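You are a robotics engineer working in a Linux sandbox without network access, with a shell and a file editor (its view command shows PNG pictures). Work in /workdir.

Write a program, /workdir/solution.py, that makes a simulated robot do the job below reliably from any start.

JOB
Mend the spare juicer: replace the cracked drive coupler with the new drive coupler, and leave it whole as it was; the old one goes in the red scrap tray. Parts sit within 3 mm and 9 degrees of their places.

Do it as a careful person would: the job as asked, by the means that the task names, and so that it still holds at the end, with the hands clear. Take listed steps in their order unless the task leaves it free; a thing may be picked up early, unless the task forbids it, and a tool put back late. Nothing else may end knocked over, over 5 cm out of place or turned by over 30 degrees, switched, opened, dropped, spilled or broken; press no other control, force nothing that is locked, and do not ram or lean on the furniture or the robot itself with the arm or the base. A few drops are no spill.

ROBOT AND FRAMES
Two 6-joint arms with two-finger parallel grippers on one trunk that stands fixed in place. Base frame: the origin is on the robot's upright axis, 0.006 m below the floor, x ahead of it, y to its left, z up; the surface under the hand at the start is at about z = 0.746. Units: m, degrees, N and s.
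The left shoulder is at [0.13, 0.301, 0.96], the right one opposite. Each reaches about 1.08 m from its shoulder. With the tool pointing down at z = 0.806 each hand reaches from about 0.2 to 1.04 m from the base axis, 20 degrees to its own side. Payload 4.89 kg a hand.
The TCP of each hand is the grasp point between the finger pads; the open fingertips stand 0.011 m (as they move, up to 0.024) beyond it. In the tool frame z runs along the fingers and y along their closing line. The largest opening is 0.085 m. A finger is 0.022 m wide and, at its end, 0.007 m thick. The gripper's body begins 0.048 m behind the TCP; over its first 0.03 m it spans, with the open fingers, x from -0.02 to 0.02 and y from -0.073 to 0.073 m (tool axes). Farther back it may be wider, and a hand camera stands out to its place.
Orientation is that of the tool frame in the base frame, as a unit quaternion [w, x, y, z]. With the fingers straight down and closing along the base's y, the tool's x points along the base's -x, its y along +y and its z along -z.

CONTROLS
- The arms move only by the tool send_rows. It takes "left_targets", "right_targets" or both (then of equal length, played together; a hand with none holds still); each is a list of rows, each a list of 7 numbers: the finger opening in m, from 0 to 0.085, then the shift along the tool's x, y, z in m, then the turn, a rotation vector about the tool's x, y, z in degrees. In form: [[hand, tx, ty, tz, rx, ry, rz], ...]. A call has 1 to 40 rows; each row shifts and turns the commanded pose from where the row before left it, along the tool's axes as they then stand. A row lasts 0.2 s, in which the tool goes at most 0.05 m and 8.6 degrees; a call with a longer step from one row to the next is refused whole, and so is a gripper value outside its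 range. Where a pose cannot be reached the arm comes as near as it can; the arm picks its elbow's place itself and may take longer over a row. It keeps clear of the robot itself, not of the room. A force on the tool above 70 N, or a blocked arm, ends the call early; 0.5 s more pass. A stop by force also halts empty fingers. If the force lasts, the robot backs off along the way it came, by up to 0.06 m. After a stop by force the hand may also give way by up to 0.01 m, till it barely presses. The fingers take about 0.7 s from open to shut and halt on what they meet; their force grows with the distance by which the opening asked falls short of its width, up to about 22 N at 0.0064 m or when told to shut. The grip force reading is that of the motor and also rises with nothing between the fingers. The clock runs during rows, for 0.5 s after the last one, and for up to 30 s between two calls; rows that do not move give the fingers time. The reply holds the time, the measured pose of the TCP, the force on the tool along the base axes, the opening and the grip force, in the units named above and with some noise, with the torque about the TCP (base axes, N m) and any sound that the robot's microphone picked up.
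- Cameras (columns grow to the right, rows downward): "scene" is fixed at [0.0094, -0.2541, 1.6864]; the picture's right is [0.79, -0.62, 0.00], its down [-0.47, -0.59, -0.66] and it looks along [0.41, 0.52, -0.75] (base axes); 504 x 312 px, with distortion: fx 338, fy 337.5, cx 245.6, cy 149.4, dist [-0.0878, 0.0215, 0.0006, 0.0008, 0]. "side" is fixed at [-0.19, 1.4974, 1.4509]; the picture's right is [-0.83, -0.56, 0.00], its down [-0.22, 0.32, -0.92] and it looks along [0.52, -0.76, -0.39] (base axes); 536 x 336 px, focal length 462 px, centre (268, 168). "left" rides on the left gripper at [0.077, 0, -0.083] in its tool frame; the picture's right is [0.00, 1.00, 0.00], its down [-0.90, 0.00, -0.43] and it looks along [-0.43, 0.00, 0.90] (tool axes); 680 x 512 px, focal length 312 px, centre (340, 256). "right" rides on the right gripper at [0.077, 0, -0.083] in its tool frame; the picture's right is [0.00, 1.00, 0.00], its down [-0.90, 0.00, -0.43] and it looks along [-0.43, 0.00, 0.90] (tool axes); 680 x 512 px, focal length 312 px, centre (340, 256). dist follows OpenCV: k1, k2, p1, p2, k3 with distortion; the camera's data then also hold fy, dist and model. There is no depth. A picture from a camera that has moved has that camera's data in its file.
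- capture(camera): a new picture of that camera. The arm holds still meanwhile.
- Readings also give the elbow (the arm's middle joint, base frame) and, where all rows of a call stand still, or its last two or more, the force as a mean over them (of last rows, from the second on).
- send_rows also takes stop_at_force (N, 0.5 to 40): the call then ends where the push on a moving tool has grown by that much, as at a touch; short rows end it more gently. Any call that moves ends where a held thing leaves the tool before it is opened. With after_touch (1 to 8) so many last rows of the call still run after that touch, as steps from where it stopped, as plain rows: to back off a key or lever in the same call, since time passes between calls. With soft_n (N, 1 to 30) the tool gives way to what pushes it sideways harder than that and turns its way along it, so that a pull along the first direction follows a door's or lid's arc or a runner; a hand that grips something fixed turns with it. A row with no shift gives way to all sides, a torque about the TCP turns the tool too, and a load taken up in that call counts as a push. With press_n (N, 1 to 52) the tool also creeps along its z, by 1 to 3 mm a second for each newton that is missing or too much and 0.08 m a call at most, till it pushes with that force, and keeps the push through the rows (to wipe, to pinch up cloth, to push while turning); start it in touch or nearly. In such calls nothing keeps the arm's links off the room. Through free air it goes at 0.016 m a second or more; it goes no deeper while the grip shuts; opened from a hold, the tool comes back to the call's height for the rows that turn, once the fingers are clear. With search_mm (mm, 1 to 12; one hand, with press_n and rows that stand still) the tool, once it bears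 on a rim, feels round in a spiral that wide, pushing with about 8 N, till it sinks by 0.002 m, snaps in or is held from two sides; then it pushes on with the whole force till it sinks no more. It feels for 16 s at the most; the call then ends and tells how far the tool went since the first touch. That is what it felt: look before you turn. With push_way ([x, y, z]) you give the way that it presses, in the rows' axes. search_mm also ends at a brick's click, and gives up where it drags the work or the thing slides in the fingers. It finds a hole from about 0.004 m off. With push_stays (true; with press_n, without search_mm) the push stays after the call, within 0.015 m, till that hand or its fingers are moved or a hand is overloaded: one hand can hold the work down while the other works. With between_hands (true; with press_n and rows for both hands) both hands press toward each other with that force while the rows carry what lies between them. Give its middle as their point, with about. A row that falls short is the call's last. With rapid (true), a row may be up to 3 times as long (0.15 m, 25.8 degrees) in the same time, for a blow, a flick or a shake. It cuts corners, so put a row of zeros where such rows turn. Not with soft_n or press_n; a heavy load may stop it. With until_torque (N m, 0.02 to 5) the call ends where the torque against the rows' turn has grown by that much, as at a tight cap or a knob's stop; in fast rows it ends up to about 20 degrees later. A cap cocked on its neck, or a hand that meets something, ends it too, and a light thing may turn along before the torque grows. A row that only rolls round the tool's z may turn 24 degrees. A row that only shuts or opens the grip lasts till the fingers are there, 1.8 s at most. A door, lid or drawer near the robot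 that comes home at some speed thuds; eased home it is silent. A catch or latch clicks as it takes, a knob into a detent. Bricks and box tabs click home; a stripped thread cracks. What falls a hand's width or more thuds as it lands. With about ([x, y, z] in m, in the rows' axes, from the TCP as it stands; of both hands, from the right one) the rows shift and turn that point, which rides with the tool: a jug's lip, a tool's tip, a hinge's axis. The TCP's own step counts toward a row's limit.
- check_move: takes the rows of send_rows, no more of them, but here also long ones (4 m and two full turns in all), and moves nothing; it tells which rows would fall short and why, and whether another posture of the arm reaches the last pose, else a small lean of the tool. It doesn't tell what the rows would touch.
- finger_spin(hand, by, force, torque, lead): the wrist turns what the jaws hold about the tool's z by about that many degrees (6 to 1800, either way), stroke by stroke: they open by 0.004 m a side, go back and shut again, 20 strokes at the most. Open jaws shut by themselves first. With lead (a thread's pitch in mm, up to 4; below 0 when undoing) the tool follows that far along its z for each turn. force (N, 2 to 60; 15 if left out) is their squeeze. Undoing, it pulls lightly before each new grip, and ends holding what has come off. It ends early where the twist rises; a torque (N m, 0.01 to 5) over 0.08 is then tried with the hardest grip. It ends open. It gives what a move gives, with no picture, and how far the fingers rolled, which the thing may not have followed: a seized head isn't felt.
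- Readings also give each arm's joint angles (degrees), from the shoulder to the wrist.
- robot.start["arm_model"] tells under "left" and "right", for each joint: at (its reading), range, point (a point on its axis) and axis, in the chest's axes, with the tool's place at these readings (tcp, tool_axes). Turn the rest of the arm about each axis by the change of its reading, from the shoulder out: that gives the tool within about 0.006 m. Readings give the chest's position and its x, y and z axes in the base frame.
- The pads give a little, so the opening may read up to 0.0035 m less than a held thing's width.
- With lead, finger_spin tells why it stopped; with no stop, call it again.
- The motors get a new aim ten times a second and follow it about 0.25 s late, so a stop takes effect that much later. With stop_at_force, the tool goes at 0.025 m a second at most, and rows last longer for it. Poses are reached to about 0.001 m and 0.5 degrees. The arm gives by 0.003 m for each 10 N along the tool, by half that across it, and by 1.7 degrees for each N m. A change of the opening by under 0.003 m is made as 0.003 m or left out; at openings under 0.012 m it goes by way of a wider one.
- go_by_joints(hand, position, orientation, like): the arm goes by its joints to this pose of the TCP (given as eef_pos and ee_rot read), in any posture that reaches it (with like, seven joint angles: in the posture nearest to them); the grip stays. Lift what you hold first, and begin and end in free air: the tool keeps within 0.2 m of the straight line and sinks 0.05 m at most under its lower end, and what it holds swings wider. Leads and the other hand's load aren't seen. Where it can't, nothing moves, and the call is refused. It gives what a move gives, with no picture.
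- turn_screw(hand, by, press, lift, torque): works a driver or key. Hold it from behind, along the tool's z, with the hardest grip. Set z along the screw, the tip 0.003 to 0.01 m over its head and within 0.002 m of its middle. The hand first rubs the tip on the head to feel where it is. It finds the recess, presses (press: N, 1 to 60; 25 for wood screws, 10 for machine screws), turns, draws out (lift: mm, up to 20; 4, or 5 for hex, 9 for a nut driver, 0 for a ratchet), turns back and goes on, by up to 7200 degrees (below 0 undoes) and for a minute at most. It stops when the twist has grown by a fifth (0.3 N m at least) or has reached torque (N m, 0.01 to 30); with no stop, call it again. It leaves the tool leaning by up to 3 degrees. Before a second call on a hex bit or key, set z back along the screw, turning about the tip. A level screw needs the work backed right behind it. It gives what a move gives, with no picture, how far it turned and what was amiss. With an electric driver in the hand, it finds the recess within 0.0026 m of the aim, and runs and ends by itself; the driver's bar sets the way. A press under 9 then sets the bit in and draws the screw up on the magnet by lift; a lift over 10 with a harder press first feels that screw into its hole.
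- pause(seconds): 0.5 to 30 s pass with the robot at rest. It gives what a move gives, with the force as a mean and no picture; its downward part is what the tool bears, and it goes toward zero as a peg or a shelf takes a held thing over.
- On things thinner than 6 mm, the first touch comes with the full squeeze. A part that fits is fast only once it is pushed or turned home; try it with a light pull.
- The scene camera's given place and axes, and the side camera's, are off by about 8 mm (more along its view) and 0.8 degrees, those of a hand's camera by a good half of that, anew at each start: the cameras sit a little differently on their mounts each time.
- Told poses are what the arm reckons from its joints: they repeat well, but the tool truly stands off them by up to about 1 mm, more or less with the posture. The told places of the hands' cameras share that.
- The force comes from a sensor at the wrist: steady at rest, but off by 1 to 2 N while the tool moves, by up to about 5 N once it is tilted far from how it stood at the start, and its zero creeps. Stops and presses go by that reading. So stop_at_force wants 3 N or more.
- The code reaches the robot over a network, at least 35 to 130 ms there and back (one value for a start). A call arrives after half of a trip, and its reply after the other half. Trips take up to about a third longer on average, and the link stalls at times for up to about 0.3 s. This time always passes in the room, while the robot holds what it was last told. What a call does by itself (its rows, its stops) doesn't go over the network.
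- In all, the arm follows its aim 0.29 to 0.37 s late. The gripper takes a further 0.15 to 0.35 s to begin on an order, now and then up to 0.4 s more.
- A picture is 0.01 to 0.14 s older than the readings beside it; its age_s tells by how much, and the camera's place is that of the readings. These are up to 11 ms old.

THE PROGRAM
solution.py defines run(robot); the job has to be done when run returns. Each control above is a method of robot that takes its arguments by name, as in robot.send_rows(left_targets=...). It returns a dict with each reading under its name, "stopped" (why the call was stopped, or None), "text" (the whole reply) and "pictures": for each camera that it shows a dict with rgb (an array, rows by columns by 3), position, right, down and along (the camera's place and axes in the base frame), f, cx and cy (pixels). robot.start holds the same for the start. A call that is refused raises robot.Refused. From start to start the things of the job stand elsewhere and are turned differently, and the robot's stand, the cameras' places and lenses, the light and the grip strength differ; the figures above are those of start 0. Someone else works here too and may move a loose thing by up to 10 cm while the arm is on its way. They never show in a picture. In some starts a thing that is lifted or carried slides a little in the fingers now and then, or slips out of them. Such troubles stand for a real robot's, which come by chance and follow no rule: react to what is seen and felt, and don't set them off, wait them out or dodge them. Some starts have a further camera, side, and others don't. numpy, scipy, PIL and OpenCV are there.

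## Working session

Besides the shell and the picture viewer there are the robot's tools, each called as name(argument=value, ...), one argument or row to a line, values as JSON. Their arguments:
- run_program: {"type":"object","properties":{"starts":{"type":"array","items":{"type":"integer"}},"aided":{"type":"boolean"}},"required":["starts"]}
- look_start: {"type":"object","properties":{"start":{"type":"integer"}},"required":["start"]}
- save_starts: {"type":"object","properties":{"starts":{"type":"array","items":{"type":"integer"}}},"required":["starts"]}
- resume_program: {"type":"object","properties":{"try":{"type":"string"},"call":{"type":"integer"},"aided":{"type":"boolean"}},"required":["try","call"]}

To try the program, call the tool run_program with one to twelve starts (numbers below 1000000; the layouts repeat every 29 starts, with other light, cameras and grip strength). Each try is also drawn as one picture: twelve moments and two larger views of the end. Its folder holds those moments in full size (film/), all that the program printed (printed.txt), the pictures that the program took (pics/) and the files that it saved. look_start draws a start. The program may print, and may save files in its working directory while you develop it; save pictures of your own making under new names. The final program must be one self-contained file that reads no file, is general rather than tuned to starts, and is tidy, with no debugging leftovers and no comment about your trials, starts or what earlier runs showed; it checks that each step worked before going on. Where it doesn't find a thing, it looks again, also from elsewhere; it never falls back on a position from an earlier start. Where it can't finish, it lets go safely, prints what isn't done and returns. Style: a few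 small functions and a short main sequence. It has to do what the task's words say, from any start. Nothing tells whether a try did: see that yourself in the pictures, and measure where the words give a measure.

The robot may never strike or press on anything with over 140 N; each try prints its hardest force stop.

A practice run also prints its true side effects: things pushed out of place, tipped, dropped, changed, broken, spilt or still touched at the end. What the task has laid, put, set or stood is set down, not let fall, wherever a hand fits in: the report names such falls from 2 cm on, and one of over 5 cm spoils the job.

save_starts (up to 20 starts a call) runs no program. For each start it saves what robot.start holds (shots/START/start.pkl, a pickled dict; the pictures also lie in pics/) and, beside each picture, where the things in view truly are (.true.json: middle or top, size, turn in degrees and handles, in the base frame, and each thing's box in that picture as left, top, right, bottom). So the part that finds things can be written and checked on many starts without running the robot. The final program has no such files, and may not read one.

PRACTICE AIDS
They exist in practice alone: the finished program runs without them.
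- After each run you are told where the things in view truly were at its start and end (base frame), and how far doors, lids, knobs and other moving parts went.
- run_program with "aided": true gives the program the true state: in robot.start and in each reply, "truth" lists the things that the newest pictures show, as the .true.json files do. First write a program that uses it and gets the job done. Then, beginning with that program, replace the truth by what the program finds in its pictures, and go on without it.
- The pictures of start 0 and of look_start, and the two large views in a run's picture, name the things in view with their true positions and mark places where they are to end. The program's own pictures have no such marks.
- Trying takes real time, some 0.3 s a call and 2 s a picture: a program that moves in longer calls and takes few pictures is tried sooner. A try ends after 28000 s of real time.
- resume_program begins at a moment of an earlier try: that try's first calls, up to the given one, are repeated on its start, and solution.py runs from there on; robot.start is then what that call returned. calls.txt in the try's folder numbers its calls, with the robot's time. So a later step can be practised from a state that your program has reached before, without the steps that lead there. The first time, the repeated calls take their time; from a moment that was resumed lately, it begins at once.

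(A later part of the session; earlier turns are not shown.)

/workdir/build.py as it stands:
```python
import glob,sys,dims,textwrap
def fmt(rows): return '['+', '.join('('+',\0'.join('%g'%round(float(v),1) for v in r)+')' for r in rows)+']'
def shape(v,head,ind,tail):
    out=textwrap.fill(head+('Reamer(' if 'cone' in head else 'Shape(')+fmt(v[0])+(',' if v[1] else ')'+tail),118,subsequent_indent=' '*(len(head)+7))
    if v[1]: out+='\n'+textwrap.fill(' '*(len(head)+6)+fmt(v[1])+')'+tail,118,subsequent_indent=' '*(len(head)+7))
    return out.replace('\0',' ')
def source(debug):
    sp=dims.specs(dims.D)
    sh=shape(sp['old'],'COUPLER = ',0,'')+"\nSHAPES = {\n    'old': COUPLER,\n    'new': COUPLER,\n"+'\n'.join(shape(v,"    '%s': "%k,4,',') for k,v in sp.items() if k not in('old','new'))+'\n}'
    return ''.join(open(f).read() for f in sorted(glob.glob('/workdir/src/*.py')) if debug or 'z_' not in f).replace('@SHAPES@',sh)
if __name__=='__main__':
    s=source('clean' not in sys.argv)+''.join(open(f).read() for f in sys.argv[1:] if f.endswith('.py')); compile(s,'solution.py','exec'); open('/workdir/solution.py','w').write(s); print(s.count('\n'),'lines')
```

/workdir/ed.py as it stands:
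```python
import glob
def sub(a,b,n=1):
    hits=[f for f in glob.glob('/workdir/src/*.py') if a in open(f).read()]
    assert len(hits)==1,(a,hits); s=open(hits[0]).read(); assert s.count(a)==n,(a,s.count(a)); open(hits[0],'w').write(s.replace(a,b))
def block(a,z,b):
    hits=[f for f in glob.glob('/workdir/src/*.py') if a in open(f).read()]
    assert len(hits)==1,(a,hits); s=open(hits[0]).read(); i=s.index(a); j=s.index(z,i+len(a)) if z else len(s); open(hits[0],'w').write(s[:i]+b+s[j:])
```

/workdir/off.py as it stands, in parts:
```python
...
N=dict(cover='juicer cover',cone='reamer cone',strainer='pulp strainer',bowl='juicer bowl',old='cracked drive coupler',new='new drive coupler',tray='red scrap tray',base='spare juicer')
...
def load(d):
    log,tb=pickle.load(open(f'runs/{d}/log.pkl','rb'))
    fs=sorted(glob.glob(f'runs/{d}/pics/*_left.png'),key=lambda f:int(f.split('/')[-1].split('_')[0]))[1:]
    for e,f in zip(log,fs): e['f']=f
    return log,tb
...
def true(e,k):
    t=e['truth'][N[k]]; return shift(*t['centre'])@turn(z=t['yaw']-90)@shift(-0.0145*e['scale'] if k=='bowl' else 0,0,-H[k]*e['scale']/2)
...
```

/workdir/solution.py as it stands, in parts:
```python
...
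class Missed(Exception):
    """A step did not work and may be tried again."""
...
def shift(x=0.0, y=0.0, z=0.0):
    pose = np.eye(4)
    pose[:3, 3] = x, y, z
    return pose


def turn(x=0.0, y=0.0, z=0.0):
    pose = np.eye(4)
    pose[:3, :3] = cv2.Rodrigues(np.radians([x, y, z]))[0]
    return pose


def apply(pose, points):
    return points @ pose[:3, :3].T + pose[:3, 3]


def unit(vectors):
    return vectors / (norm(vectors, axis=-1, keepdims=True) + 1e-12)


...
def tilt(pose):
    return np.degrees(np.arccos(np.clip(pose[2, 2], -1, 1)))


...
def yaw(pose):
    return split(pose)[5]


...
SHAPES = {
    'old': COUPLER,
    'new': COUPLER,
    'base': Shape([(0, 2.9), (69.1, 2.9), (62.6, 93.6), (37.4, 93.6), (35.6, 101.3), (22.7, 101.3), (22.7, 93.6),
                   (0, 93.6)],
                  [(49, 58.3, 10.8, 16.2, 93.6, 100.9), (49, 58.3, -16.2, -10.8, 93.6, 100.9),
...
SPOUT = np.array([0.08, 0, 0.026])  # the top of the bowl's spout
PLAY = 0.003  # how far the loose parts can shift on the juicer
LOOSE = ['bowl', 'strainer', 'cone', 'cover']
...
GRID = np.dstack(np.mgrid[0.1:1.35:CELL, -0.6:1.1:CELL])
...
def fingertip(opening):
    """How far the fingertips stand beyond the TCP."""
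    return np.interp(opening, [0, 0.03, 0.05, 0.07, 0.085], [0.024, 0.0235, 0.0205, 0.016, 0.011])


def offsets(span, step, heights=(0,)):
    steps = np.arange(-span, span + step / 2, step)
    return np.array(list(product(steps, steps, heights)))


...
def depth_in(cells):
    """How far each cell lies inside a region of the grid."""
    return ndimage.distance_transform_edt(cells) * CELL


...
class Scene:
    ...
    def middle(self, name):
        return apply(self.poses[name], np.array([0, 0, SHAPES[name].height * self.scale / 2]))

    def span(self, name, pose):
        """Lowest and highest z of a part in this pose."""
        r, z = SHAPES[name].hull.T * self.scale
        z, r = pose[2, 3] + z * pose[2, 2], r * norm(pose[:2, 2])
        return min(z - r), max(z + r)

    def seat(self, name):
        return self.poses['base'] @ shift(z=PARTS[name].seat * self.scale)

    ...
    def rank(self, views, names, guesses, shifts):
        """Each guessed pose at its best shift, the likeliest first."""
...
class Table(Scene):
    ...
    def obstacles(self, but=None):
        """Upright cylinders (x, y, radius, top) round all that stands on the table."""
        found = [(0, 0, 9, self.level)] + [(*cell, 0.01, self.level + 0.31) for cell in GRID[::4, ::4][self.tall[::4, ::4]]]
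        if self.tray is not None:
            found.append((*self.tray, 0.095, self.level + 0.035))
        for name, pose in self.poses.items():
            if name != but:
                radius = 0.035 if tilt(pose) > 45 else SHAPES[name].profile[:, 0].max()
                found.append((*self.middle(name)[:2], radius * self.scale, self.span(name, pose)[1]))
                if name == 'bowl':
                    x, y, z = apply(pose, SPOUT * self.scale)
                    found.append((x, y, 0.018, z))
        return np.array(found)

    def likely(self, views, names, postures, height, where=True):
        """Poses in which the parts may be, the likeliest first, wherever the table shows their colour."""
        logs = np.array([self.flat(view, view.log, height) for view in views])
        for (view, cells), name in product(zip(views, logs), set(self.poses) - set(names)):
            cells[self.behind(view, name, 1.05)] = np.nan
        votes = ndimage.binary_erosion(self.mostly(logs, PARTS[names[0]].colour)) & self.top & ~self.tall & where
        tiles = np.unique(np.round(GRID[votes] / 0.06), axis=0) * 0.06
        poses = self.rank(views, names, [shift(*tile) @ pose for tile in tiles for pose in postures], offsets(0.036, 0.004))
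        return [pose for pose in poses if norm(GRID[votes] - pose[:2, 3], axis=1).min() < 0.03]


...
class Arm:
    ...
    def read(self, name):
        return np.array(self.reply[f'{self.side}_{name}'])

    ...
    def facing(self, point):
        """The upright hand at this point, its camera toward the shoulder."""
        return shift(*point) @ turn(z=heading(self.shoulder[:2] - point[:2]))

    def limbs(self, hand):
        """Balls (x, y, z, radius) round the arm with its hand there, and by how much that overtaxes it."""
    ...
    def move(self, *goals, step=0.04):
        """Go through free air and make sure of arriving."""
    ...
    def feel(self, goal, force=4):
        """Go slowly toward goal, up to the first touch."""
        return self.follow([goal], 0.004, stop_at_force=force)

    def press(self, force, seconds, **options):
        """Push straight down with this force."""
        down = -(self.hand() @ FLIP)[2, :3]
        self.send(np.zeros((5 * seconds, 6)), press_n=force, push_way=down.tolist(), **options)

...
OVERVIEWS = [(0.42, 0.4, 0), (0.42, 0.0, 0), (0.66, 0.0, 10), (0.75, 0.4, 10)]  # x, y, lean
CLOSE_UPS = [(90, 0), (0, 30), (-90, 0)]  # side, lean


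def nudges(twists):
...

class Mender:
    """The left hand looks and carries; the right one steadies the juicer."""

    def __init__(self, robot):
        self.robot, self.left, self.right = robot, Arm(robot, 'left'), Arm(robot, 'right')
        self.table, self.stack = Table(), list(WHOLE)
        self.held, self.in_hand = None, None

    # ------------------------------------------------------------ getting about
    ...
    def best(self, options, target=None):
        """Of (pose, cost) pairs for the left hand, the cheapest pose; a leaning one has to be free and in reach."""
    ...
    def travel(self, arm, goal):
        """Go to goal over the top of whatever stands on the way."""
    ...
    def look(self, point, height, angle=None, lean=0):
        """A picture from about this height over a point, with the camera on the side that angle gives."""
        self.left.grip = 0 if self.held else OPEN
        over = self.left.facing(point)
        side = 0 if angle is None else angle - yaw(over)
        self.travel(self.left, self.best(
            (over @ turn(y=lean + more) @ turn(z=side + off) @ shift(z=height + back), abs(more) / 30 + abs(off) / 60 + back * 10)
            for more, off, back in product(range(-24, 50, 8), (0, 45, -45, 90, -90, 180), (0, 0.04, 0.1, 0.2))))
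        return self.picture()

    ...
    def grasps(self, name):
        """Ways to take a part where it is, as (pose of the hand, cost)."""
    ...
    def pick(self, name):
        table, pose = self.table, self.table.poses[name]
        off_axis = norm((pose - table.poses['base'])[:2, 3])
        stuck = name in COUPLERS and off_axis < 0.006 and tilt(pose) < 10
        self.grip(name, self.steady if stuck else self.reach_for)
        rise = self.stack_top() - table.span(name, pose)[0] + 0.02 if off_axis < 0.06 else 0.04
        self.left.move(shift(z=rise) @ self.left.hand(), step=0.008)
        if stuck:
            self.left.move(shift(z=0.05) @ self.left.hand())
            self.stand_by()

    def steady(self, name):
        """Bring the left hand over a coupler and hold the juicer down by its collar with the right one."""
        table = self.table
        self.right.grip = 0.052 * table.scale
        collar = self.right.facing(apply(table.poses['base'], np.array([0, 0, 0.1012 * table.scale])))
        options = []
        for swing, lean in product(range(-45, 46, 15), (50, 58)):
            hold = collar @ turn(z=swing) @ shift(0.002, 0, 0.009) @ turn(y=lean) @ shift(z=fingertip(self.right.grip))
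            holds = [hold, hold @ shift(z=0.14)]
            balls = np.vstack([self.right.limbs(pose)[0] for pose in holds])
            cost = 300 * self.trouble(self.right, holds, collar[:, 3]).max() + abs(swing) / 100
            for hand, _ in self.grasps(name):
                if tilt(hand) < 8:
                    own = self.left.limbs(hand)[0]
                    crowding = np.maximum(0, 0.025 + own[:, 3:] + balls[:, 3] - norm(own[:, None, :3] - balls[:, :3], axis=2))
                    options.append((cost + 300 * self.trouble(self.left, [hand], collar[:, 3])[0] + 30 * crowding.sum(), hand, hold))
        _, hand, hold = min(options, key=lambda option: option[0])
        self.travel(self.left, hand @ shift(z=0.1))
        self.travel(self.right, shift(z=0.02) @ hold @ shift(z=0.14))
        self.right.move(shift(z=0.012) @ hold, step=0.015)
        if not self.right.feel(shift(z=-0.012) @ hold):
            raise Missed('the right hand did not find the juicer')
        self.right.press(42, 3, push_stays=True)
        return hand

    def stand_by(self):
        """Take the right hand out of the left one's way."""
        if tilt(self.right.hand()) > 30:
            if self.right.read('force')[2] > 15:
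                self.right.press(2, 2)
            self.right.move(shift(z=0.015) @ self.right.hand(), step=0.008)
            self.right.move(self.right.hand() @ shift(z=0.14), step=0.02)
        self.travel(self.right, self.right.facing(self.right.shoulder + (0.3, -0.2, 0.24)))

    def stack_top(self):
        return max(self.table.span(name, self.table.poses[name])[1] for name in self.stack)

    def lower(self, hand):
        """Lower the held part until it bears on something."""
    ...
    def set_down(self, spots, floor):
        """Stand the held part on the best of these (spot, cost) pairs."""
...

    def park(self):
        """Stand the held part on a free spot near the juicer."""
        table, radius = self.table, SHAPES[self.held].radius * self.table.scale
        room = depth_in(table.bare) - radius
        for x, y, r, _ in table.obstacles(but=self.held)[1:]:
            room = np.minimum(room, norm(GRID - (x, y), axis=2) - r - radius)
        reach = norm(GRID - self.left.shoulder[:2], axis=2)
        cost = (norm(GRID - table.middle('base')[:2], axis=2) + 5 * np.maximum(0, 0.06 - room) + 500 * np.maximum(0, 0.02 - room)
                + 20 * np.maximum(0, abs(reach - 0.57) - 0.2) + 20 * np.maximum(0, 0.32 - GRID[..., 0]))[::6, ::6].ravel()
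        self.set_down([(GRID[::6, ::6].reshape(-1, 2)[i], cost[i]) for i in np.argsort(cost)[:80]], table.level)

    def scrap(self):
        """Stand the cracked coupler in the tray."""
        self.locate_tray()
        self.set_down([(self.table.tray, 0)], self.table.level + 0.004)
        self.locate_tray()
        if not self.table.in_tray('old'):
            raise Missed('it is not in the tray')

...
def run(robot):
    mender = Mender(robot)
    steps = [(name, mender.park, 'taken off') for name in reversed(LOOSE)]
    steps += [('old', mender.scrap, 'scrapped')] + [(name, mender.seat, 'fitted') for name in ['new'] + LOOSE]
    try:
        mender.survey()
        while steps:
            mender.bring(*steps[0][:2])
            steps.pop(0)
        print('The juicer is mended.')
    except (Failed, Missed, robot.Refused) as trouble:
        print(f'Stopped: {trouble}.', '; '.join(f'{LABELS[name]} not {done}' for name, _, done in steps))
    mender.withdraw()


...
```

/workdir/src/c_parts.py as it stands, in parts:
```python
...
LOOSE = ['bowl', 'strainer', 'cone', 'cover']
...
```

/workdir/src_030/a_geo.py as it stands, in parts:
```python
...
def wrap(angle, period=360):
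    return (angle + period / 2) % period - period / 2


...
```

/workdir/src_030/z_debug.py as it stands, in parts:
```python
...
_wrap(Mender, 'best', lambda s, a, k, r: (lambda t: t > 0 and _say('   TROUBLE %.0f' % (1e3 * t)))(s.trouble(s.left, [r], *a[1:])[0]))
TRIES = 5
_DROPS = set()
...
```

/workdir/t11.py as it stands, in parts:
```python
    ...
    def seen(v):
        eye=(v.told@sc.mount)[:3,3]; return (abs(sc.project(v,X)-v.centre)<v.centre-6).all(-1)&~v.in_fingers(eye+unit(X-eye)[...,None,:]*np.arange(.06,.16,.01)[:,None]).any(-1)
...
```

```bash
cd /workdir && cat > t45.py <<'E'
from off import *
import sys,os
for d in sorted(sum([glob.glob(f'runs/{r}_*') for r in sys.argv[1:]],[])):
    run=os.path.basename(d)
    try: log,tb=load(run)
    except Exception: continue
    e=log[-1]; b=true(e,'base'); o=[]
    for k in LOOSE:
        w=1e3*(true(e,k)-b)[:2,3]; o.append('%s %.1f'%(k[:3],norm(w)))
    print(run,*o,'yaw %.1f'%wrap(e['truth'][N['bowl']]['yaw']-e['truth'][N['base']]['yaw']))
E
python3 t45.py 029 030 031 032; python3 - <<'E'
from off import *
log,tb=load('031_start2006')
for i,e in enumerate(log):
    if i>48: print(i,e['held'],*[1e3*(true(e,k)-true(e,'base'))[:2,3] for k in ('bowl','strainer','cover')])
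E
```

```text
029_start20 bow 224.4 str 349.6 con 197.3 cov 219.2 yaw 45.0
029_start21 bow 0.1 str 2.0 con 1.0 cov 1.0 yaw 1.0
029_start22 bow 0.9 str 1.0 con 0.0 cov 1.0 yaw -1.0
029_start23 bow 1.4 str 1.0 con 0.0 cov 1.4 yaw -1.0
029_start24 bow 2.1 str 3.0 con 115.4 cov 312.7 yaw 1.0
029_start25 bow 0.3 str 1.0 con 1.0 cov 1.0 yaw 1.0
029_start26 bow 0.6 str 0.0 con 1.0 cov 1.0 yaw -1.0
029_start27 bow 1.0 str 1.4 con 0.0 cov 1.0 yaw 1.0
029_start28 bow 0.9 str 1.0 con 1.0 cov 1.4 yaw -1.0
030_start20 bow 0.8 str 1.0 con 1.0 cov 0.0 yaw 1.0
030_start2001 bow 1.2 str 1.0 con 1.0 cov 1.0 yaw 1.0
030_start2002 bow 0.6 str 1.0 con 0.0 cov 1.0 yaw -1.0
030_start2003 bow 1.3 str 1.0 con 1.0 cov 2.2 yaw 0.0
030_start2005 bow 0.6 str 1.0 con 1.4 cov 1.0 yaw 0.0
030_start2007 bow 1.0 str 2.0 con 1.0 cov 1.0 yaw -1.0
030_start2008 bow 0.1 str 1.0 con 1.0 cov 1.4 yaw 1.0
030_start2009 bow 0.8 str 0.0 con 1.0 cov 1.4 yaw 0.0
030_start2010 bow 1.1 str 1.0 con 0.0 cov 1.0 yaw -1.0
030_start2011 bow 0.8 str 1.4 con 1.4 cov 1.4 yaw 1.0
030_start2017 bow 1.9 str 2.2 con 1.0 cov 2.0 yaw 0.0
030_start24 bow 1.2 str 0.0 con 1.0 cov 1.0 yaw 1.0
031_start2004 bow 1.3 str 3.2 con 1.0 cov 317.3 yaw -2.0
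031_start2006 bow 1.4 str 3.0 con 1.0 cov 1.0 yaw -1.0
031_start2012 bow 13.1 str 222.2 con 152.2 cov 236.4 yaw -34.0
031_start2013 bow 1.1 str 3.0 con 4.1 cov 213.9 yaw 1.0
031_start2014 bow 1.2 str 290.5 con 221.0 cov 213.8 yaw -2.0
031_start2015 bow 0.9 str 1.4 con 0.0 cov 0.0 yaw -1.0
032_start2004 bow 0.4 str 0.0 con 1.0 cov 0.0 yaw -1.0
032_start2006 bow 0.9 str 2.2 con 1.0 cov 2.0 yaw -1.0
032_start2012 bow 0.8 str 1.0 con 0.0 cov 1.0 yaw 1.0
032_start2013 bow 1.5 str 1.0 con 1.0 cov 1.0 yaw 0.0
032_start2014 bow 1.5 str 1.4 con 36.7 cov 213.7 yaw 0.0
032_start2016 bow 0.6 str 1.0 con 0.0 cov 1.0 yaw -1.0
49 None [-0.22 -1.34] [-1. -1.] [ -46. -212.]
50 None [-0.22 -1.34] [-1. -1.] [ -46. -212.]
51 None [-0.22 -1.34] [-1. -1.] [ -46. -212.]
52 strainer [-0.22 -1.34] [-2. -1.] [ -46. -212.]
53 strainer [-0.22 -1.34] [-1. -1.] [ -46. -212.]
54 None [-0.22 -1.34] [-1. -1.] [ -46. -212.]
55 None [-0.22 -1.34] [-1. -1.] [ -46. -212.]
56 cone [-0.22 -1.34] [-1. -1.] [ -46. -212.]
57 cone [-0.22 -1.34] [-1. -1.] [ -46. -212.]
58 None [-0.22 -1.34] [-1. -1.] [ -46. -212.]
59 None [-0.22 -1.34] [-1. -1.] [ -46. -212.]
60 None [-0.22 -1.34] [-1. -1.] [ -46. -212.]
61 cone [-0.22 -1.34] [-1. -1.] [ -46. -212.]
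62 cone [-0.22 -1.34] [-1. -1.] [ -46. -212.]
63 None [-0.22 -1.34] [-1. -1.] [ -46. -212.]
64 None [-0.22 -1.34] [-1. -1.] [ -46. -212.]
65 cover [-0.22 -1.34] [-1. -1.] [ -46. -212.]
66 cover [-0.22 -1.34] [-1. -1.] [-2. -2.]
67 None [-0.22 -1.34] [-1. -3.] [-2. -4.]
68 None [-0.22 -1.34] [-1. -3.] [-2. -4.]
69 None [-0.22 -1.34] [-1. -3.] [-2. -4.]
70 cover [-0.22 -1.34] [-1. -3.] [-2. -4.]
71 cover [-0.22 -1.34] [-1. -3.] [-1. -1.]
72 None [-0.22 -1.34] [ 0. -3.] [ 0. -1.]
```

```bash
cd /workdir && python3 build.py clean && awk 'length>120{print FILENAME":"FNR": "$0}' src/[a-g]*.py | cut -c5-; sed -n '/^COUPLER = /,/^}/p' solution.py; python3 -m pyflakes solution.py 2>&1 | head
```

```text
1105 lines
d_view.py:117:                 seen[seen] = ~SHAPES[name].holds(start + unit(end - start) * np.arange(0.0015, 0.13, 0.002)[:, None]).any(1)
e_table.py:73:         found = [(0, 0, 9, self.level)] + [(*cell, 0.01, self.level + 0.31) for cell in GRID[::4, ::4][self.tall[::4, ::4]]]
e_table.py:92:         poses = self.rank(views, names, [shift(*tile) @ pose for tile in tiles for pose in postures], offsets(0.036, 0.004))
f_arm.py:38:         for x, y, z, r in [(0, half + 0.003, 0.012 - tip, 0.012), (0, half + 0.014, 0.022, 0.018), (0, 0.048, 0.062, 0.026),
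f_arm.py:53:         count = int(max(length / step, (norm(change[3:5]) + abs(change[5] + change[6]) + 0.5 * abs(change[6])) / 7.5)) + 1
g_job.py:61:         heights = ndimage.grey_dilation(needs, structure=[-0.06, -0.04, -0.02, 0, 0, 0, -0.02, -0.04, -0.06], mode='nearest')
g_job.py:81:             (over @ turn(y=lean + more) @ turn(z=side + off) @ shift(z=height + back), abs(more) / 30 + abs(off) / 60 + back * 10)
g_job.py:135:                 table.poses[first] = table.poses[first] @ turn(z=90 * round((yaw(table.poses['base']) - yaw(pose)) / 90))
g_job.py:145:             top = np.r_[self.table.middle(names[-1])[:2], max(self.table.span(name, self.table.poses[name])[1] for name in names)]
g_job.py:283:                     crowding = np.maximum(0, 0.025 + own[:, 3:] + balls[:, 3] - norm(own[:, None, :3] - balls[:, :3], axis=2))
g_job.py:284:                     options.append((cost + 300 * self.trouble(self.left, [hand], collar[:, 3])[0] + 30 * crowding.sum(), hand, hold))
g_job.py:349:         cost = (norm(GRID - table.middle('base')[:2], axis=2) + 5 * np.maximum(0, 0.06 - room) + 500 * np.maximum(0, 0.02 - room)
g_job.py:350:                 + 20 * np.maximum(0, abs(reach - 0.57) - 0.2) + 20 * np.maximum(0, 0.32 - GRID[..., 0]))[::6, ::6].ravel()
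COUPLER = Shape([(0, 0.5), (20.7, 0.5), (20.7, 7.1), (0, 7.1)],
                [(-7.4, 7.4, -7.4, 7.4, 7.1, 60.3)])
SHAPES = {
    'old': COUPLER,
    'new': COUPLER,
    'base': Shape([(0, 2.9), (69.1, 2.9), (62.6, 93.6), (37.4, 93.6), (35.6, 101.3), (22.7, 101.3), (22.7, 93.6),
                   (0, 93.6)],
                  [(49, 58.3, 10.8, 16.2, 93.6, 100.9), (49, 58.3, -16.2, -10.8, 93.6, 100.9),
                   (-3.6, 3.6, -3.6, 3.6, 93.6, 114.2)]),
    'bowl': Shape([(12.4, 13.8), (66.6, 13.8), (66.6, 53.8), (61.9, 53.8), (61.9, 13.3), (15.9, 13.3), (15.9, 36.8),
                   (12.4, 36.8), (12.4, 13.8)],
                  [(66, 93.6, 6.8, 9.4, 1.6, 25.2), (66, 93.6, -9.4, -6.8, 1.6, 25.2),
                   (66, 93.6, -9.4, 9.4, 1.6, 13)]),
    'strainer': Shape([(12.3, 0.5), (60.5, 0.5), (60.5, 15), (67.6, 15), (67.6, 17.5), (60.5, 17.5), (60.5, 33),
                       (57.1, 33), (57.1, 3.2), (12.3, 3.2), (12.3, 0.5)]),
    'cone': Reamer([(0, 0), (25.5, 0), (25.5, 18.5), (25.2, 18.5), (23.5, 28.1), (16.5, 40.1), (7.5, 50.1),
                   (0, 54.3)]),
    'cover': Shape([(0, 0.4), (66.6, 0.4), (66.6, 27.6), (62.1, 27.6), (46.7, 50.9), (11.3, 50.9), (11.3, 70),
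                    (0, 70)]),
}
python3.13: No module named pyflakes
```

```bash
cd /workdir && cp -r src src_032 && cat > e22.py <<'E'
from ed import *
sub('''                seen[seen] = ~SHAPES[name].holds(start + unit(end - start) * np.arange(0.0015, 0.13, 0.002)[:, None]).any(1)
''','''                rays = start + unit(end - start) * np.arange(0.0015, 0.13, 0.002)[:, None]
                seen[seen] = ~SHAPES[name].holds(rays).any(1)
''')
sub('''        found = [(0, 0, 9, self.level)] + [(*cell, 0.01, self.level + 0.31) for cell in GRID[::4, ::4][self.tall[::4, ::4]]]
''','''        found = [(0, 0, 9, self.level)]
        found += [(*cell, 0.01, self.level + 0.31) for cell in GRID[::4, ::4][self.tall[::4, ::4]]]
''')
sub('''"""Upright cylinders (x, y, radius, top) round all that stands on the table."""''','''"""Upright cylinders (x, y, radius, top) round the table and all that stands on it."""''')
sub('''        poses = self.rank(views, names, [shift(*tile) @ pose for tile in tiles for pose in postures], offsets(0.036, 0.004))
''','''        guesses = [shift(*tile) @ posture for tile, posture in product(tiles, postures)]
        poses = self.rank(views, names, guesses, offsets(0.036, 0.004))
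''')
sub('''        for x, y, z, r in [(0, half + 0.003, 0.012 - tip, 0.012), (0, half + 0.014, 0.022, 0.018), (0, 0.048, 0.062, 0.026),
                           (0, 0, 0.115, 0.045), (0, 0, 0.175, 0.045), (0.08, 0, 0.093, 0.025)]:
''','''        fingers = [(0, half + 0.003, 0.012 - tip, 0.012), (0, half + 0.014, 0.022, 0.018), (0, 0.048, 0.062, 0.026)]
        for x, y, z, r in fingers + [(0, 0, 0.115, 0.045), (0, 0, 0.175, 0.045), (0.08, 0, 0.093, 0.025)]:
''')
sub('''        count = int(max(length / step, (norm(change[3:5]) + abs(change[5] + change[6]) + 0.5 * abs(change[6])) / 7.5)) + 1
''','''        angle = norm(change[3:5]) + abs(change[5] + change[6]) + 0.5 * abs(change[6])
        count = int(max(length / step, angle / 7.5)) + 1
''')
sub('''        heights = ndimage.grey_dilation(needs, structure=[-0.06, -0.04, -0.02, 0, 0, 0, -0.02, -0.04, -0.06], mode='nearest')
''','''        heights = ndimage.grey_dilation(needs, structure=RAMP, mode='nearest')
''')
sub('''CLOSE_UPS = [(90, 0), (0, 30), (-90, 0)]  # side, lean
''','''CLOSE_UPS = [(90, 0), (0, 30), (-90, 0)]  # side, lean
RAMP = [-0.06, -0.04, -0.02, 0, 0, 0, -0.02, -0.04, -0.06]  # how a path climbs to a high point and leaves it
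''')
sub('''        self.travel(self.left, self.best(
            (over @ turn(y=lean + more) @ turn(z=side + off) @ shift(z=height + back), abs(more) / 30 + abs(off) / 60 + back * 10)
            for more, off, back in product(range(-24, 50, 8), (0, 45, -45, 90, -90, 180), (0, 0.04, 0.1, 0.2))))
''','''        options = []
        for more, off, back in product(range(-24, 50, 8), (0, 45, -45, 90, -90, 180), (0, 0.04, 0.1, 0.2)):
            hand = over @ turn(y=lean + more) @ turn(z=side + off) @ shift(z=height + back)
            options.append((hand, abs(more) / 30 + abs(off) / 60 + back * 10))
        self.travel(self.left, self.best(options))
''')
sub('''                table.poses[first] = table.poses[first] @ turn(z=90 * round((yaw(table.poses['base']) - yaw(pose)) / 90))
''','''                quarters = round((yaw(table.poses['base']) - yaw(pose)) / 90)
                table.poses[first] = table.poses[first] @ turn(z=90 * quarters)
''')
sub('''            top = np.r_[self.table.middle(names[-1])[:2], max(self.table.span(name, self.table.poses[name])[1] for name in names)]
''','''            top = np.r_[self.table.middle(names[-1])[:2], self.table.summit(names)]
''')
sub('''    def stack_top(self):
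        return max(self.table.span(name, self.table.poses[name])[1] for name in self.stack)

''','')
sub("self.stack_top()","table.summit(self.stack)",2)
sub('''    def seat(self, name):
        return self.poses''','''    def summit(self, names):
        return max(self.span(name, self.poses[name])[1] for name in names)

    def seat(self, name):
        return self.poses''')
block('''    def steady(self, name):''','''    def stand_by(self):''','''    def two_handed(self, name):
        """Ways for the left hand to take a coupler while the right one is on the juicer's collar, with their costs."""
        collar = self.right.facing(apply(self.table.poses['base'], COLLAR * self.table.scale))
        hands = [hand for hand, _ in self.grasps(name) if tilt(hand) < 8]
        troubles = self.trouble(self.left, hands, collar[:, 3])
        for swing, lean in product(range(-45, 46, 15), (50, 58)):
            hold = collar @ turn(z=swing) @ shift(0.002, 0, 0.009) @ turn(y=lean) @ shift(z=fingertip(self.right.grip))
            holds = [hold, hold @ shift(z=0.14)]
            balls = np.vstack([self.right.limbs(pose)[0] for pose in holds])
            cost = 300 * self.trouble(self.right, holds, collar[:, 3]).max() + abs(swing) / 100
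            for hand, trouble in zip(hands, troubles):
                yield hand, hold, cost + 300 * trouble + 30 * crowding(self.left.limbs(hand)[0], balls)

    def steady(self, name):
        """Bring the left hand over a coupler and hold the juicer down with the right one; return where it grips."""
        self.right.grip = 0.052 * self.table.scale
        hand, hold, _ = min(self.two_handed(name), key=lambda option: option[2])
        self.travel(self.left, hand @ shift(z=0.1))
        self.travel(self.right, shift(z=0.02) @ hold @ shift(z=0.14))
        self.right.move(shift(z=0.012) @ hold, step=0.015)
        if not self.right.feel(shift(z=-0.012) @ hold):
            raise Missed('the right hand did not find the juicer')
        self.right.press(42, 3, push_stays=True)
        return hand

''')
sub('''class Mender:''','''def crowding(balls, others):
    """By how much two sets of balls come too close to each other."""
    gaps = norm(balls[:, None, :3] - others[:, :3], axis=2) - balls[:, 3:] - others[:, 3]
    return np.maximum(0, 0.025 - gaps).sum()


class Mender:''')
sub('''PLAY = 0.003''','''COLLAR = np.array([0, 0, 0.1012])  # the top of the ring round the coupler's seat
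PLAY = 0.003''')
block('''    def park(self):''','''    def scrap(self):''','''    def park(self):
        """Stand the held part on a free spot near the juicer."""
        spots, room = self.table.room_for(self.held)
        reach = norm(spots - self.left.shoulder[:2], axis=1)
        lacks = [5 * (0.06 - room), 500 * (0.02 - room), 20 * (abs(reach - 0.57) - 0.2), 20 * (0.32 - spots[:, 0])]
        costs = norm(spots - self.table.middle('base')[:2], axis=1) + np.maximum(0, lacks).sum(0)
        self.set_down([(spots[index], costs[index]) for index in np.argsort(costs)[:80]], self.table.level)

''')
sub('''    def likely(self, views''','''    def room_for(self, name):
        """Spots all over the grid, and how much free table there would be round this part at each."""
        room = depth_in(self.bare)
        for x, y, radius, _ in self.obstacles(but=name)[1:]:
            room = np.minimum(room, norm(GRID - (x, y), axis=2) - radius)
        return GRID[::6, ::6].reshape(-1, 2), room[::6, ::6].ravel() - SHAPES[name].radius * self.scale

    def likely(self, views''')
sub("    except (Failed, Missed, robot.Refused) as trouble:","    except Exception as trouble:")
E
python3 e22.py && python3 build.py clean && awk 'length>120{print FILENAME":"FNR": "$0}' solution.py; python3 - <<'E'
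import ast,re
s=open('/workdir/solution.py').read(); t=ast.parse(s)
names=[n.name for n in ast.walk(t) if isinstance(n,(ast.FunctionDef,ast.ClassDef))]+[x.id for n in t.body if isinstance(n,ast.Assign) for x in n.targets]
print([n for n in set(names) if len(re.findall(r'\b%s\b'%n,s))<2])
for f in ast.walk(t):
    if isinstance(f,ast.FunctionDef):
        st={n.id for n in ast.walk(f) if isinstance(n,ast.Name) and isinstance(n.ctx,ast.Store)}|{a.arg for a in f.args.args}; ld={n.id for n in ast.walk(f) if isinstance(n,ast.Name) and isinstance(n.ctx,ast.Load)}
        if st-ld-{'_','self'}: print(f.name,st-ld)
        if f.end_lineno-f.lineno>20: print('long',f.name,f.end_lineno-f.lineno+1)
E
```

```text
1124 lines
['run']
long fit 38
long calibrate 23
long chart 23
long recognise 23
long set_down 22
long seat 29
```

```bash
cd /workdir && sed -i 's/^TRIES = 5$//' src/z_debug.py && python3 build.py
```

```text
1192 lines
```

run_program(
  starts=[3000,3001,3002,3003,3004,3005,3006,3007,3008,3009,3010,3011],
  aided=true,
)

```text
start 3000: the program ran to its end; ended at 509 s after 197 calls; force stops 1, the hardest at 70 N; side effects: none; picture: runs/033_start3000/film.png
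truly, at the start (base frame, m): spare juicer middle [0.503, 0.285, 0.803], turned -114.0 degrees; new drive coupler middle [0.564, 0.524, 0.775], turned -4.0 degrees; juicer bowl middle [0.489, 0.291, 0.872], turned -114.0 degrees; pulp strainer middle [0.503, 0.285, 0.903], turned -114.0 degrees; reamer cone middle [0.503, 0.285, 0.92], turned -114.0 degrees; juicer cover middle [0.503, 0.285, 0.943], turned -114.0 degrees; scrap tray top [0.378, -0.097, 0.744], turned -95.0 degrees; red scrap tray middle [0.378, -0.097, 0.755], turned -95.0 degrees
truly, at the end (base frame, m): spare juicer middle [0.503, 0.285, 0.803], turned -114.0 degrees; new drive coupler middle [0.504, 0.285, 0.877], turned -23.0 degrees; juicer bowl middle [0.489, 0.29, 0.872], turned -115.0 degrees; pulp strainer middle [0.504, 0.284, 0.903], turned -114.0 degrees; reamer cone middle [0.503, 0.285, 0.92], turned -113.0 degrees; juicer cover middle [0.504, 0.285, 0.943], turned -113.0 degrees; cracked drive coupler middle [0.379, -0.1, 0.779], turned -114.0 degrees; scrap tray top [0.378, -0.097, 0.744], turned -95.0 degrees
The juicer is mended.

start 3001: the program ran to its end; ended at 497 s after 197 calls; force stops 0; side effects: none; picture: runs/033_start3001/film.png
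truly, at the start (base frame, m): spare juicer middle [0.641, 0.196, 0.793], turned -115.0 degrees; new drive coupler middle [0.444, 0.241, 0.766], turned 50.0 degrees; juicer bowl middle [0.627, 0.203, 0.862], turned -115.0 degrees; pulp strainer middle [0.641, 0.196, 0.892], turned -115.0 degrees; reamer cone middle [0.641, 0.196, 0.909], turned -115.0 degrees; juicer cover middle [0.641, 0.196, 0.932], turned -115.0 degrees; scrap tray top [0.4, -0.113, 0.735], turned -93.0 degrees; red scrap tray middle [0.4, -0.113, 0.746], turned -93.0 degrees; juice glass middle [0.803, -0.241, 0.78], turned -93.0 degrees; spare juicer leaflet middle [0.852, 0.555, 0.873], turned -81.0 degrees
truly, at the end (base frame, m): spare juicer middle [0.641, 0.196, 0.793], turned -115.0 degrees; new drive coupler middle [0.642, 0.196, 0.867], turned 64.0 degrees; juicer bowl middle [0.629, 0.203, 0.862], turned -115.0 degrees; pulp strainer middle [0.643, 0.196, 0.892], turned -117.0 degrees; reamer cone middle [0.642, 0.196, 0.909], turned -116.0 degrees; juicer cover middle [0.643, 0.197, 0.932], turned -115.0 degrees; cracked drive coupler middle [0.4, -0.114, 0.769], turned -116.0 degrees; scrap tray top [0.4, -0.113, 0.735], turned -93.0 degrees
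The juicer is mended.

start 3002: the program ran to its end; ended at 507 s after 197 calls; force stops 0; side effects: none; picture: runs/033_start3002/film.png
truly, at the start (base frame, m): spare juicer middle [0.538, 0.188, 0.794], turned -10.0 degrees; new drive coupler middle [0.383, 0.254, 0.768], turned 78.0 degrees; juicer bowl middle [0.536, 0.173, 0.86], turned -10.0 degrees; pulp strainer middle [0.538, 0.188, 0.889], turned -10.0 degrees; reamer cone middle [0.538, 0.188, 0.906], turned -10.0 degrees; juicer cover middle [0.538, 0.188, 0.928], turned -10.0 degrees; scrap tray top [0.486, -0.202, 0.739], turned -82.0 degrees; red scrap tray middle [0.486, -0.202, 0.749], turned -82.0 degrees; spare juicer leaflet middle [0.831, 0.43, 0.875], turned -89.0 degrees
truly, at the end (base frame, m): spare juicer middle [0.538, 0.188, 0.794], turned -10.0 degrees; new drive coupler middle [0.538, 0.188, 0.865], turned 81.0 degrees; juicer bowl middle [0.536, 0.173, 0.86], turned -10.0 degrees; pulp strainer middle [0.539, 0.188, 0.889], turned -8.0 degrees; reamer cone middle [0.539, 0.188, 0.906], turned -9.0 degrees; juicer cover middle [0.54, 0.188, 0.928], turned -9.0 degrees; cracked drive coupler middle [0.486, -0.202, 0.772], turned -9.0 degrees; scrap tray top [0.486, -0.202, 0.739], turned -82.0 degrees
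The juicer is mended.

start 3003: the program ran to its end; ended at 626 s after 244 calls; force stops 0; side effects: none; picture: runs/033_start3003/film.png
truly, at the start (base frame, m): spare juicer middle [0.724, 0.07, 0.796], turned -146.0 degrees; new drive coupler middle [1.057, 0.328, 0.769], turned -5.0 degrees; juicer bowl middle [0.715, 0.083, 0.864], turned -146.0 degrees; pulp strainer middle [0.724, 0.07, 0.894], turned -146.0 degrees; reamer cone middle [0.724, 0.07, 0.91], turned -146.0 degrees; juicer cover middle [0.724, 0.07, 0.933], turned -146.0 degrees; scrap tray top [0.471, -0.071, 0.739], turned -134.0 degrees; red scrap tray middle [0.471, -0.071, 0.751], turned -134.0 degrees; juice glass middle [0.695, -0.43, 0.784], turned -134.0 degrees
truly, at the end (base frame, m): spare juicer middle [0.724, 0.07, 0.796], turned -146.0 degrees; new drive coupler middle [0.724, 0.07, 0.869], turned 35.0 degrees; juicer bowl middle [0.716, 0.083, 0.864], turned -145.0 degrees; pulp strainer middle [0.724, 0.069, 0.894], turned -145.0 degrees; reamer cone middle [0.725, 0.07, 0.911], turned -145.0 degrees; juicer cover middle [0.725, 0.069, 0.933], turned -145.0 degrees; cracked drive coupler middle [0.471, -0.073, 0.773], turned 170.0 degrees; scrap tray top [0.471, -0.071, 0.739], turned -134.0 degrees
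The juicer is mended.

start 3004: the program ran to its end; ended at 575 s after 295 calls; force stops 0; side effects: none; picture: runs/033_start3004/film.png
truly, at the start (base frame, m): spare juicer middle [0.824, 0.077, 0.797], turned -154.0 degrees; new drive coupler middle [0.92, 0.319, 0.772], turned -42.0 degrees; juicer bowl middle [0.817, 0.09, 0.86], turned -154.0 degrees; pulp strainer middle [0.824, 0.077, 0.887], turned -154.0 degrees; reamer cone middle [0.824, 0.077, 0.903], turned -154.0 degrees; juicer cover middle [0.824, 0.077, 0.924], turned -154.0 degrees; scrap tray top [0.489, -0.06, 0.744], turned -134.0 degrees; juice glass middle [0.711, -0.421, 0.794], turned -134.0 degrees; juice glass middle [0.799, -0.444, 0.794], turned -134.0 degrees; juice glass middle [0.737, -0.509, 0.794], turned -134.0 degrees; red scrap tray middle [0.489, -0.06, 0.755], turned -134.0 degrees
truly, at the end (base frame, m): spare juicer middle [0.823, 0.078, 0.797], turned -154.0 degrees; new drive coupler middle [0.824, 0.078, 0.864], turned -64.0 degrees; juicer bowl middle [0.817, 0.09, 0.86], turned -154.0 degrees; pulp strainer middle [0.824, 0.078, 0.887], turned -154.0 degrees; reamer cone middle [0.824, 0.078, 0.903], turned -155.0 degrees; juicer cover middle [0.824, 0.076, 0.924], turned -154.0 degrees; cracked drive coupler middle [0.49, -0.061, 0.776], turned -154.0 degrees; scrap tray top [0.489, -0.06, 0.744], turned -134.0 degrees
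The juicer is mended.

start 3005: the program ran to its end; ended at 481 s after 197 calls; force stops 0; side effects: none; picture: runs/033_start3005/film.png
truly, at the start (base frame, m): spare juicer middle [0.768, 0.09, 0.79], turned -134.0 degrees; new drive coupler middle [0.889, 0.241, 0.764], turned 104.0 degrees; juicer bowl middle [0.758, 0.101, 0.856], turned -134.0 degrees; pulp strainer middle [0.768, 0.09, 0.885], turned -134.0 degrees; reamer cone middle [0.768, 0.09, 0.902], turned -134.0 degrees; juicer cover middle [0.768, 0.09, 0.924], turned -134.0 degrees; scrap tray top [0.511, -0.091, 0.735], turned -122.0 degrees; red scrap tray middle [0.511, -0.091, 0.747], turned -122.0 degrees; juice glass middle [0.802, -0.398, 0.784], turned -122.0 degrees
truly, at the end (base frame, m): spare juicer middle [0.769, 0.09, 0.79], turned -134.0 degrees; new drive coupler middle [0.769, 0.09, 0.861], turned 137.0 degrees; juicer bowl middle [0.757, 0.101, 0.856], turned -133.0 degrees; pulp strainer middle [0.768, 0.09, 0.885], turned -133.0 degrees; reamer cone middle [0.769, 0.09, 0.902], turned -133.0 degrees; juicer cover middle [0.769, 0.089, 0.924], turned -137.0 degrees; cracked drive coupler middle [0.511, -0.093, 0.768], turned -133.0 degrees; scrap tray top [0.511, -0.091, 0.735], turned -122.0 degrees
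The juicer is mended.

start 3006: the program ran to its end; ended at 506 s after 201 calls; force stops 0; side effects: none; picture: runs/033_start3006/film.png
truly, at the start (base frame, m): spare juicer middle [0.535, 0.198, 0.81], turned -109.0 degrees; new drive coupler middle [0.546, 0.464, 0.782], turned 30.0 degrees; juicer bowl middle [0.52, 0.204, 0.88], turned -109.0 degrees; pulp strainer middle [0.535, 0.198, 0.91], turned -109.0 degrees; reamer cone middle [0.535, 0.198, 0.928], turned -109.0 degrees; juicer cover middle [0.535, 0.198, 0.952], turned -109.0 degrees; scrap tray top [0.485, -0.195, 0.751], turned -82.0 degrees; red scrap tray middle [0.485, -0.195, 0.762], turned -82.0 degrees; spare juicer leaflet middle [0.752, 0.494, 0.89], turned -89.0 degrees
truly, at the end (base frame, m): spare juicer middle [0.535, 0.198, 0.81], turned -109.0 degrees; new drive coupler middle [0.536, 0.198, 0.885], turned 71.0 degrees; juicer bowl middle [0.52, 0.203, 0.88], turned -109.0 degrees; pulp strainer middle [0.535, 0.199, 0.91], turned -109.0 degrees; reamer cone middle [0.535, 0.198, 0.928], turned -109.0 degrees; juicer cover middle [0.535, 0.198, 0.952], turned -110.0 degrees; cracked drive coupler middle [0.486, -0.193, 0.786], turned -110.0 degrees; scrap tray top [0.485, -0.195, 0.751], turned -82.0 degrees; spare juicer leaflet middle [0.752, 0.494, 0.89], turned -89.0 degrees
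The juicer is mended.

start 3007: the program ran to its end; ended at 502 s after 194 calls; force stops 0; side effects: none; picture: runs/033_start3007/film.png
truly, at the start (base frame, m): spare juicer middle [0.828, 0.209, 0.795], turned -61.0 degrees; new drive coupler middle [0.598, 0.268, 0.767], turned 160.0 degrees; juicer bowl middle [0.814, 0.201, 0.865], turned -61.0 degrees; pulp strainer middle [0.828, 0.209, 0.896], turned -61.0 degrees; reamer cone middle [0.828, 0.209, 0.913], turned -61.0 degrees; juicer cover middle [0.828, 0.209, 0.937], turned -61.0 degrees; scrap tray top [0.823, -0.209, 0.736], turned -59.0 degrees
truly, at the end (base frame, m): spare juicer middle [0.828, 0.209, 0.795], turned -61.0 degrees; new drive coupler middle [0.828, 0.208, 0.87], turned 118.0 degrees; juicer bowl middle [0.814, 0.201, 0.865], turned -63.0 degrees; pulp strainer middle [0.829, 0.209, 0.896], turned -61.0 degrees; reamer cone middle [0.828, 0.208, 0.914], turned -63.0 degrees; juicer cover middle [0.829, 0.208, 0.937], turned -62.0 degrees; cracked drive coupler middle [0.818, -0.203, 0.771], turned -63.0 degrees; scrap tray top [0.823, -0.209, 0.736], turned -59.0 degrees
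The juicer is mended.

start 3008: the program ran to its end; ended at 1666 s after 783 calls; force stops 0; side effects: none; picture: runs/033_start3008/film.png
truly, at the start (base frame, m): spare juicer middle [0.615, 0.228, 0.796], turned -80.0 degrees; new drive coupler middle [0.453, 0.16, 0.77], turned 73.0 degrees; juicer bowl middle [0.6, 0.225, 0.863], turned -80.0 degrees; pulp strainer middle [0.615, 0.228, 0.892], turned -80.0 degrees; reamer cone middle [0.615, 0.228, 0.909], turned -80.0 degrees; juicer cover middle [0.615, 0.228, 0.932], turned -80.0 degrees; scrap tray top [0.379, -0.234, 0.741], turned -99.0 degrees; red scrap tray middle [0.379, -0.234, 0.752], turned -99.0 degrees
truly, at the end (base frame, m): spare juicer middle [0.572, 0.285, 0.796], turned -81.0 degrees; new drive coupler middle [0.573, 0.285, 0.87], turned 100.0 degrees; juicer bowl middle [0.558, 0.281, 0.868], turned -77.0 degrees; pulp strainer middle [0.576, 0.285, 0.896], turned -76.0 degrees; reamer cone middle [0.576, 0.285, 0.911], turned -80.0 degrees; juicer cover middle [0.639, 0.481, 0.774], turned -72.0 degrees; cracked drive coupler middle [0.377, -0.238, 0.774], turned -80.0 degrees; scrap tray top [0.379, -0.235, 0.741], turned -99.0 degrees; spare juicer leaflet middle [0.909, 0.398, 0.873], turned -91.0 degrees
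strainer: stopped in row 8 (left hand): the held thing left the tool; the commanded pose is now the measured one; trying again
cone: it did not go in; trying again
cone: it did not go in; trying again
cone: it did not go in; trying again
cone: it did not go in; trying again
cover: it did not go in; trying again
cover: it did not go in; trying again
cover: it did not go in; trying again
cover: it did not go in; trying again
cover: stopped in row 15 (left hand): the held thing left the tool; the commanded pose is now the measured one; trying again
cover: it did not go in; trying again
cover: it did not go in; trying again
Stopped: the cover could not be put in its place. cover not fitted

start 3009: the program ran to its end; ended at 510 s after 202 calls; force stops 0; side effects: none; picture: runs/033_start3009/film.png
truly, at the start (base frame, m): spare juicer middle [0.709, 0.129, 0.794], turned -124.0 degrees; new drive coupler middle [0.654, 0.304, 0.767], turned -29.0 degrees; juicer bowl middle [0.696, 0.138, 0.862], turned -124.0 degrees; pulp strainer middle [0.709, 0.129, 0.892], turned -124.0 degrees; reamer cone middle [0.709, 0.129, 0.909], turned -124.0 degrees; juicer cover middle [0.709, 0.129, 0.932], turned -124.0 degrees; scrap tray top [0.453, -0.138, 0.737], turned -103.0 degrees; juice glass middle [0.83, -0.331, 0.785], turned -103.0 degrees; red scrap tray middle [0.453, -0.138, 0.748], turned -103.0 degrees
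truly, at the end (base frame, m): spare juicer middle [0.709, 0.129, 0.794], turned -124.0 degrees; new drive coupler middle [0.709, 0.129, 0.867], turned -35.0 degrees; juicer bowl middle [0.697, 0.137, 0.862], turned -123.0 degrees; pulp strainer middle [0.71, 0.129, 0.892], turned -127.0 degrees; reamer cone middle [0.708, 0.129, 0.909], turned -125.0 degrees; juicer cover middle [0.709, 0.128, 0.932], turned -123.0 degrees; cracked drive coupler middle [0.452, -0.14, 0.771], turned -124.0 degrees; scrap tray top [0.453, -0.138, 0.737], turned -103.0 degrees
The juicer is mended.

start 3010: the program ran to its end; ended at 493 s after 197 calls; force stops 1, the hardest at 70 N; side effects: none; picture: runs/033_start3010/film.png
truly, at the start (base frame, m): spare juicer middle [0.58, 0.219, 0.804], turned -49.0 degrees; new drive coupler middle [0.503, 0.394, 0.777], turned 41.0 degrees; juicer bowl middle [0.568, 0.209, 0.872], turned -49.0 degrees; pulp strainer middle [0.58, 0.219, 0.903], turned -49.0 degrees; reamer cone middle [0.58, 0.219, 0.92], turned -49.0 degrees; juicer cover middle [0.58, 0.219, 0.943], turned -49.0 degrees; scrap tray top [0.374, -0.124, 0.746], turned -96.0 degrees; red scrap tray middle [0.374, -0.124, 0.757], turned -96.0 degrees; juice glass middle [0.77, -0.274, 0.79], turned -96.0 degrees
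truly, at the end (base frame, m): spare juicer middle [0.581, 0.219, 0.804], turned -49.0 degrees; new drive coupler middle [0.581, 0.219, 0.877], turned 42.0 degrees; juicer bowl middle [0.569, 0.209, 0.872], turned -48.0 degrees; pulp strainer middle [0.581, 0.22, 0.903], turned -48.0 degrees; reamer cone middle [0.581, 0.219, 0.92], turned -48.0 degrees; juicer cover middle [0.58, 0.22, 0.943], turned -49.0 degrees; cracked drive coupler middle [0.374, -0.125, 0.781], turned -49.0 degrees; scrap tray top [0.374, -0.124, 0.747], turned -96.0 degrees
The juicer is mended.

start 3011: the program ran to its end; ended at 569 s after 223 calls; force stops 0; side effects: none; picture: runs/033_start3011/film.png
truly, at the start (base frame, m): spare juicer middle [0.517, 0.112, 0.795], turned -87.0 degrees; new drive coupler middle [0.44, 0.398, 0.768], turned 12.0 degrees; juicer bowl middle [0.501, 0.111, 0.863], turned -87.0 degrees; pulp strainer middle [0.517, 0.112, 0.893], turned -87.0 degrees; reamer cone middle [0.517, 0.112, 0.91], turned -87.0 degrees; juicer cover middle [0.517, 0.112, 0.933], turned -87.0 degrees; scrap tray top [0.378, -0.221, 0.738], turned -97.0 degrees; spare juicer leaflet middle [0.782, 0.391, 0.866], turned -90.0 degrees; red scrap tray middle [0.378, -0.221, 0.748], turned -97.0 degrees
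truly, at the end (base frame, m): spare juicer middle [0.517, 0.112, 0.795], turned -87.0 degrees; new drive coupler middle [0.518, 0.111, 0.869], turned 3.0 degrees; juicer bowl middle [0.502, 0.11, 0.863], turned -87.0 degrees; pulp strainer middle [0.518, 0.111, 0.893], turned -87.0 degrees; reamer cone middle [0.519, 0.111, 0.911], turned -87.0 degrees; juicer cover middle [0.517, 0.112, 0.933], turned -88.0 degrees; cracked drive coupler middle [0.378, -0.224, 0.772], turned -87.0 degrees; scrap tray top [0.378, -0.221, 0.738], turned -97.0 degrees
The juicer is mended.
```

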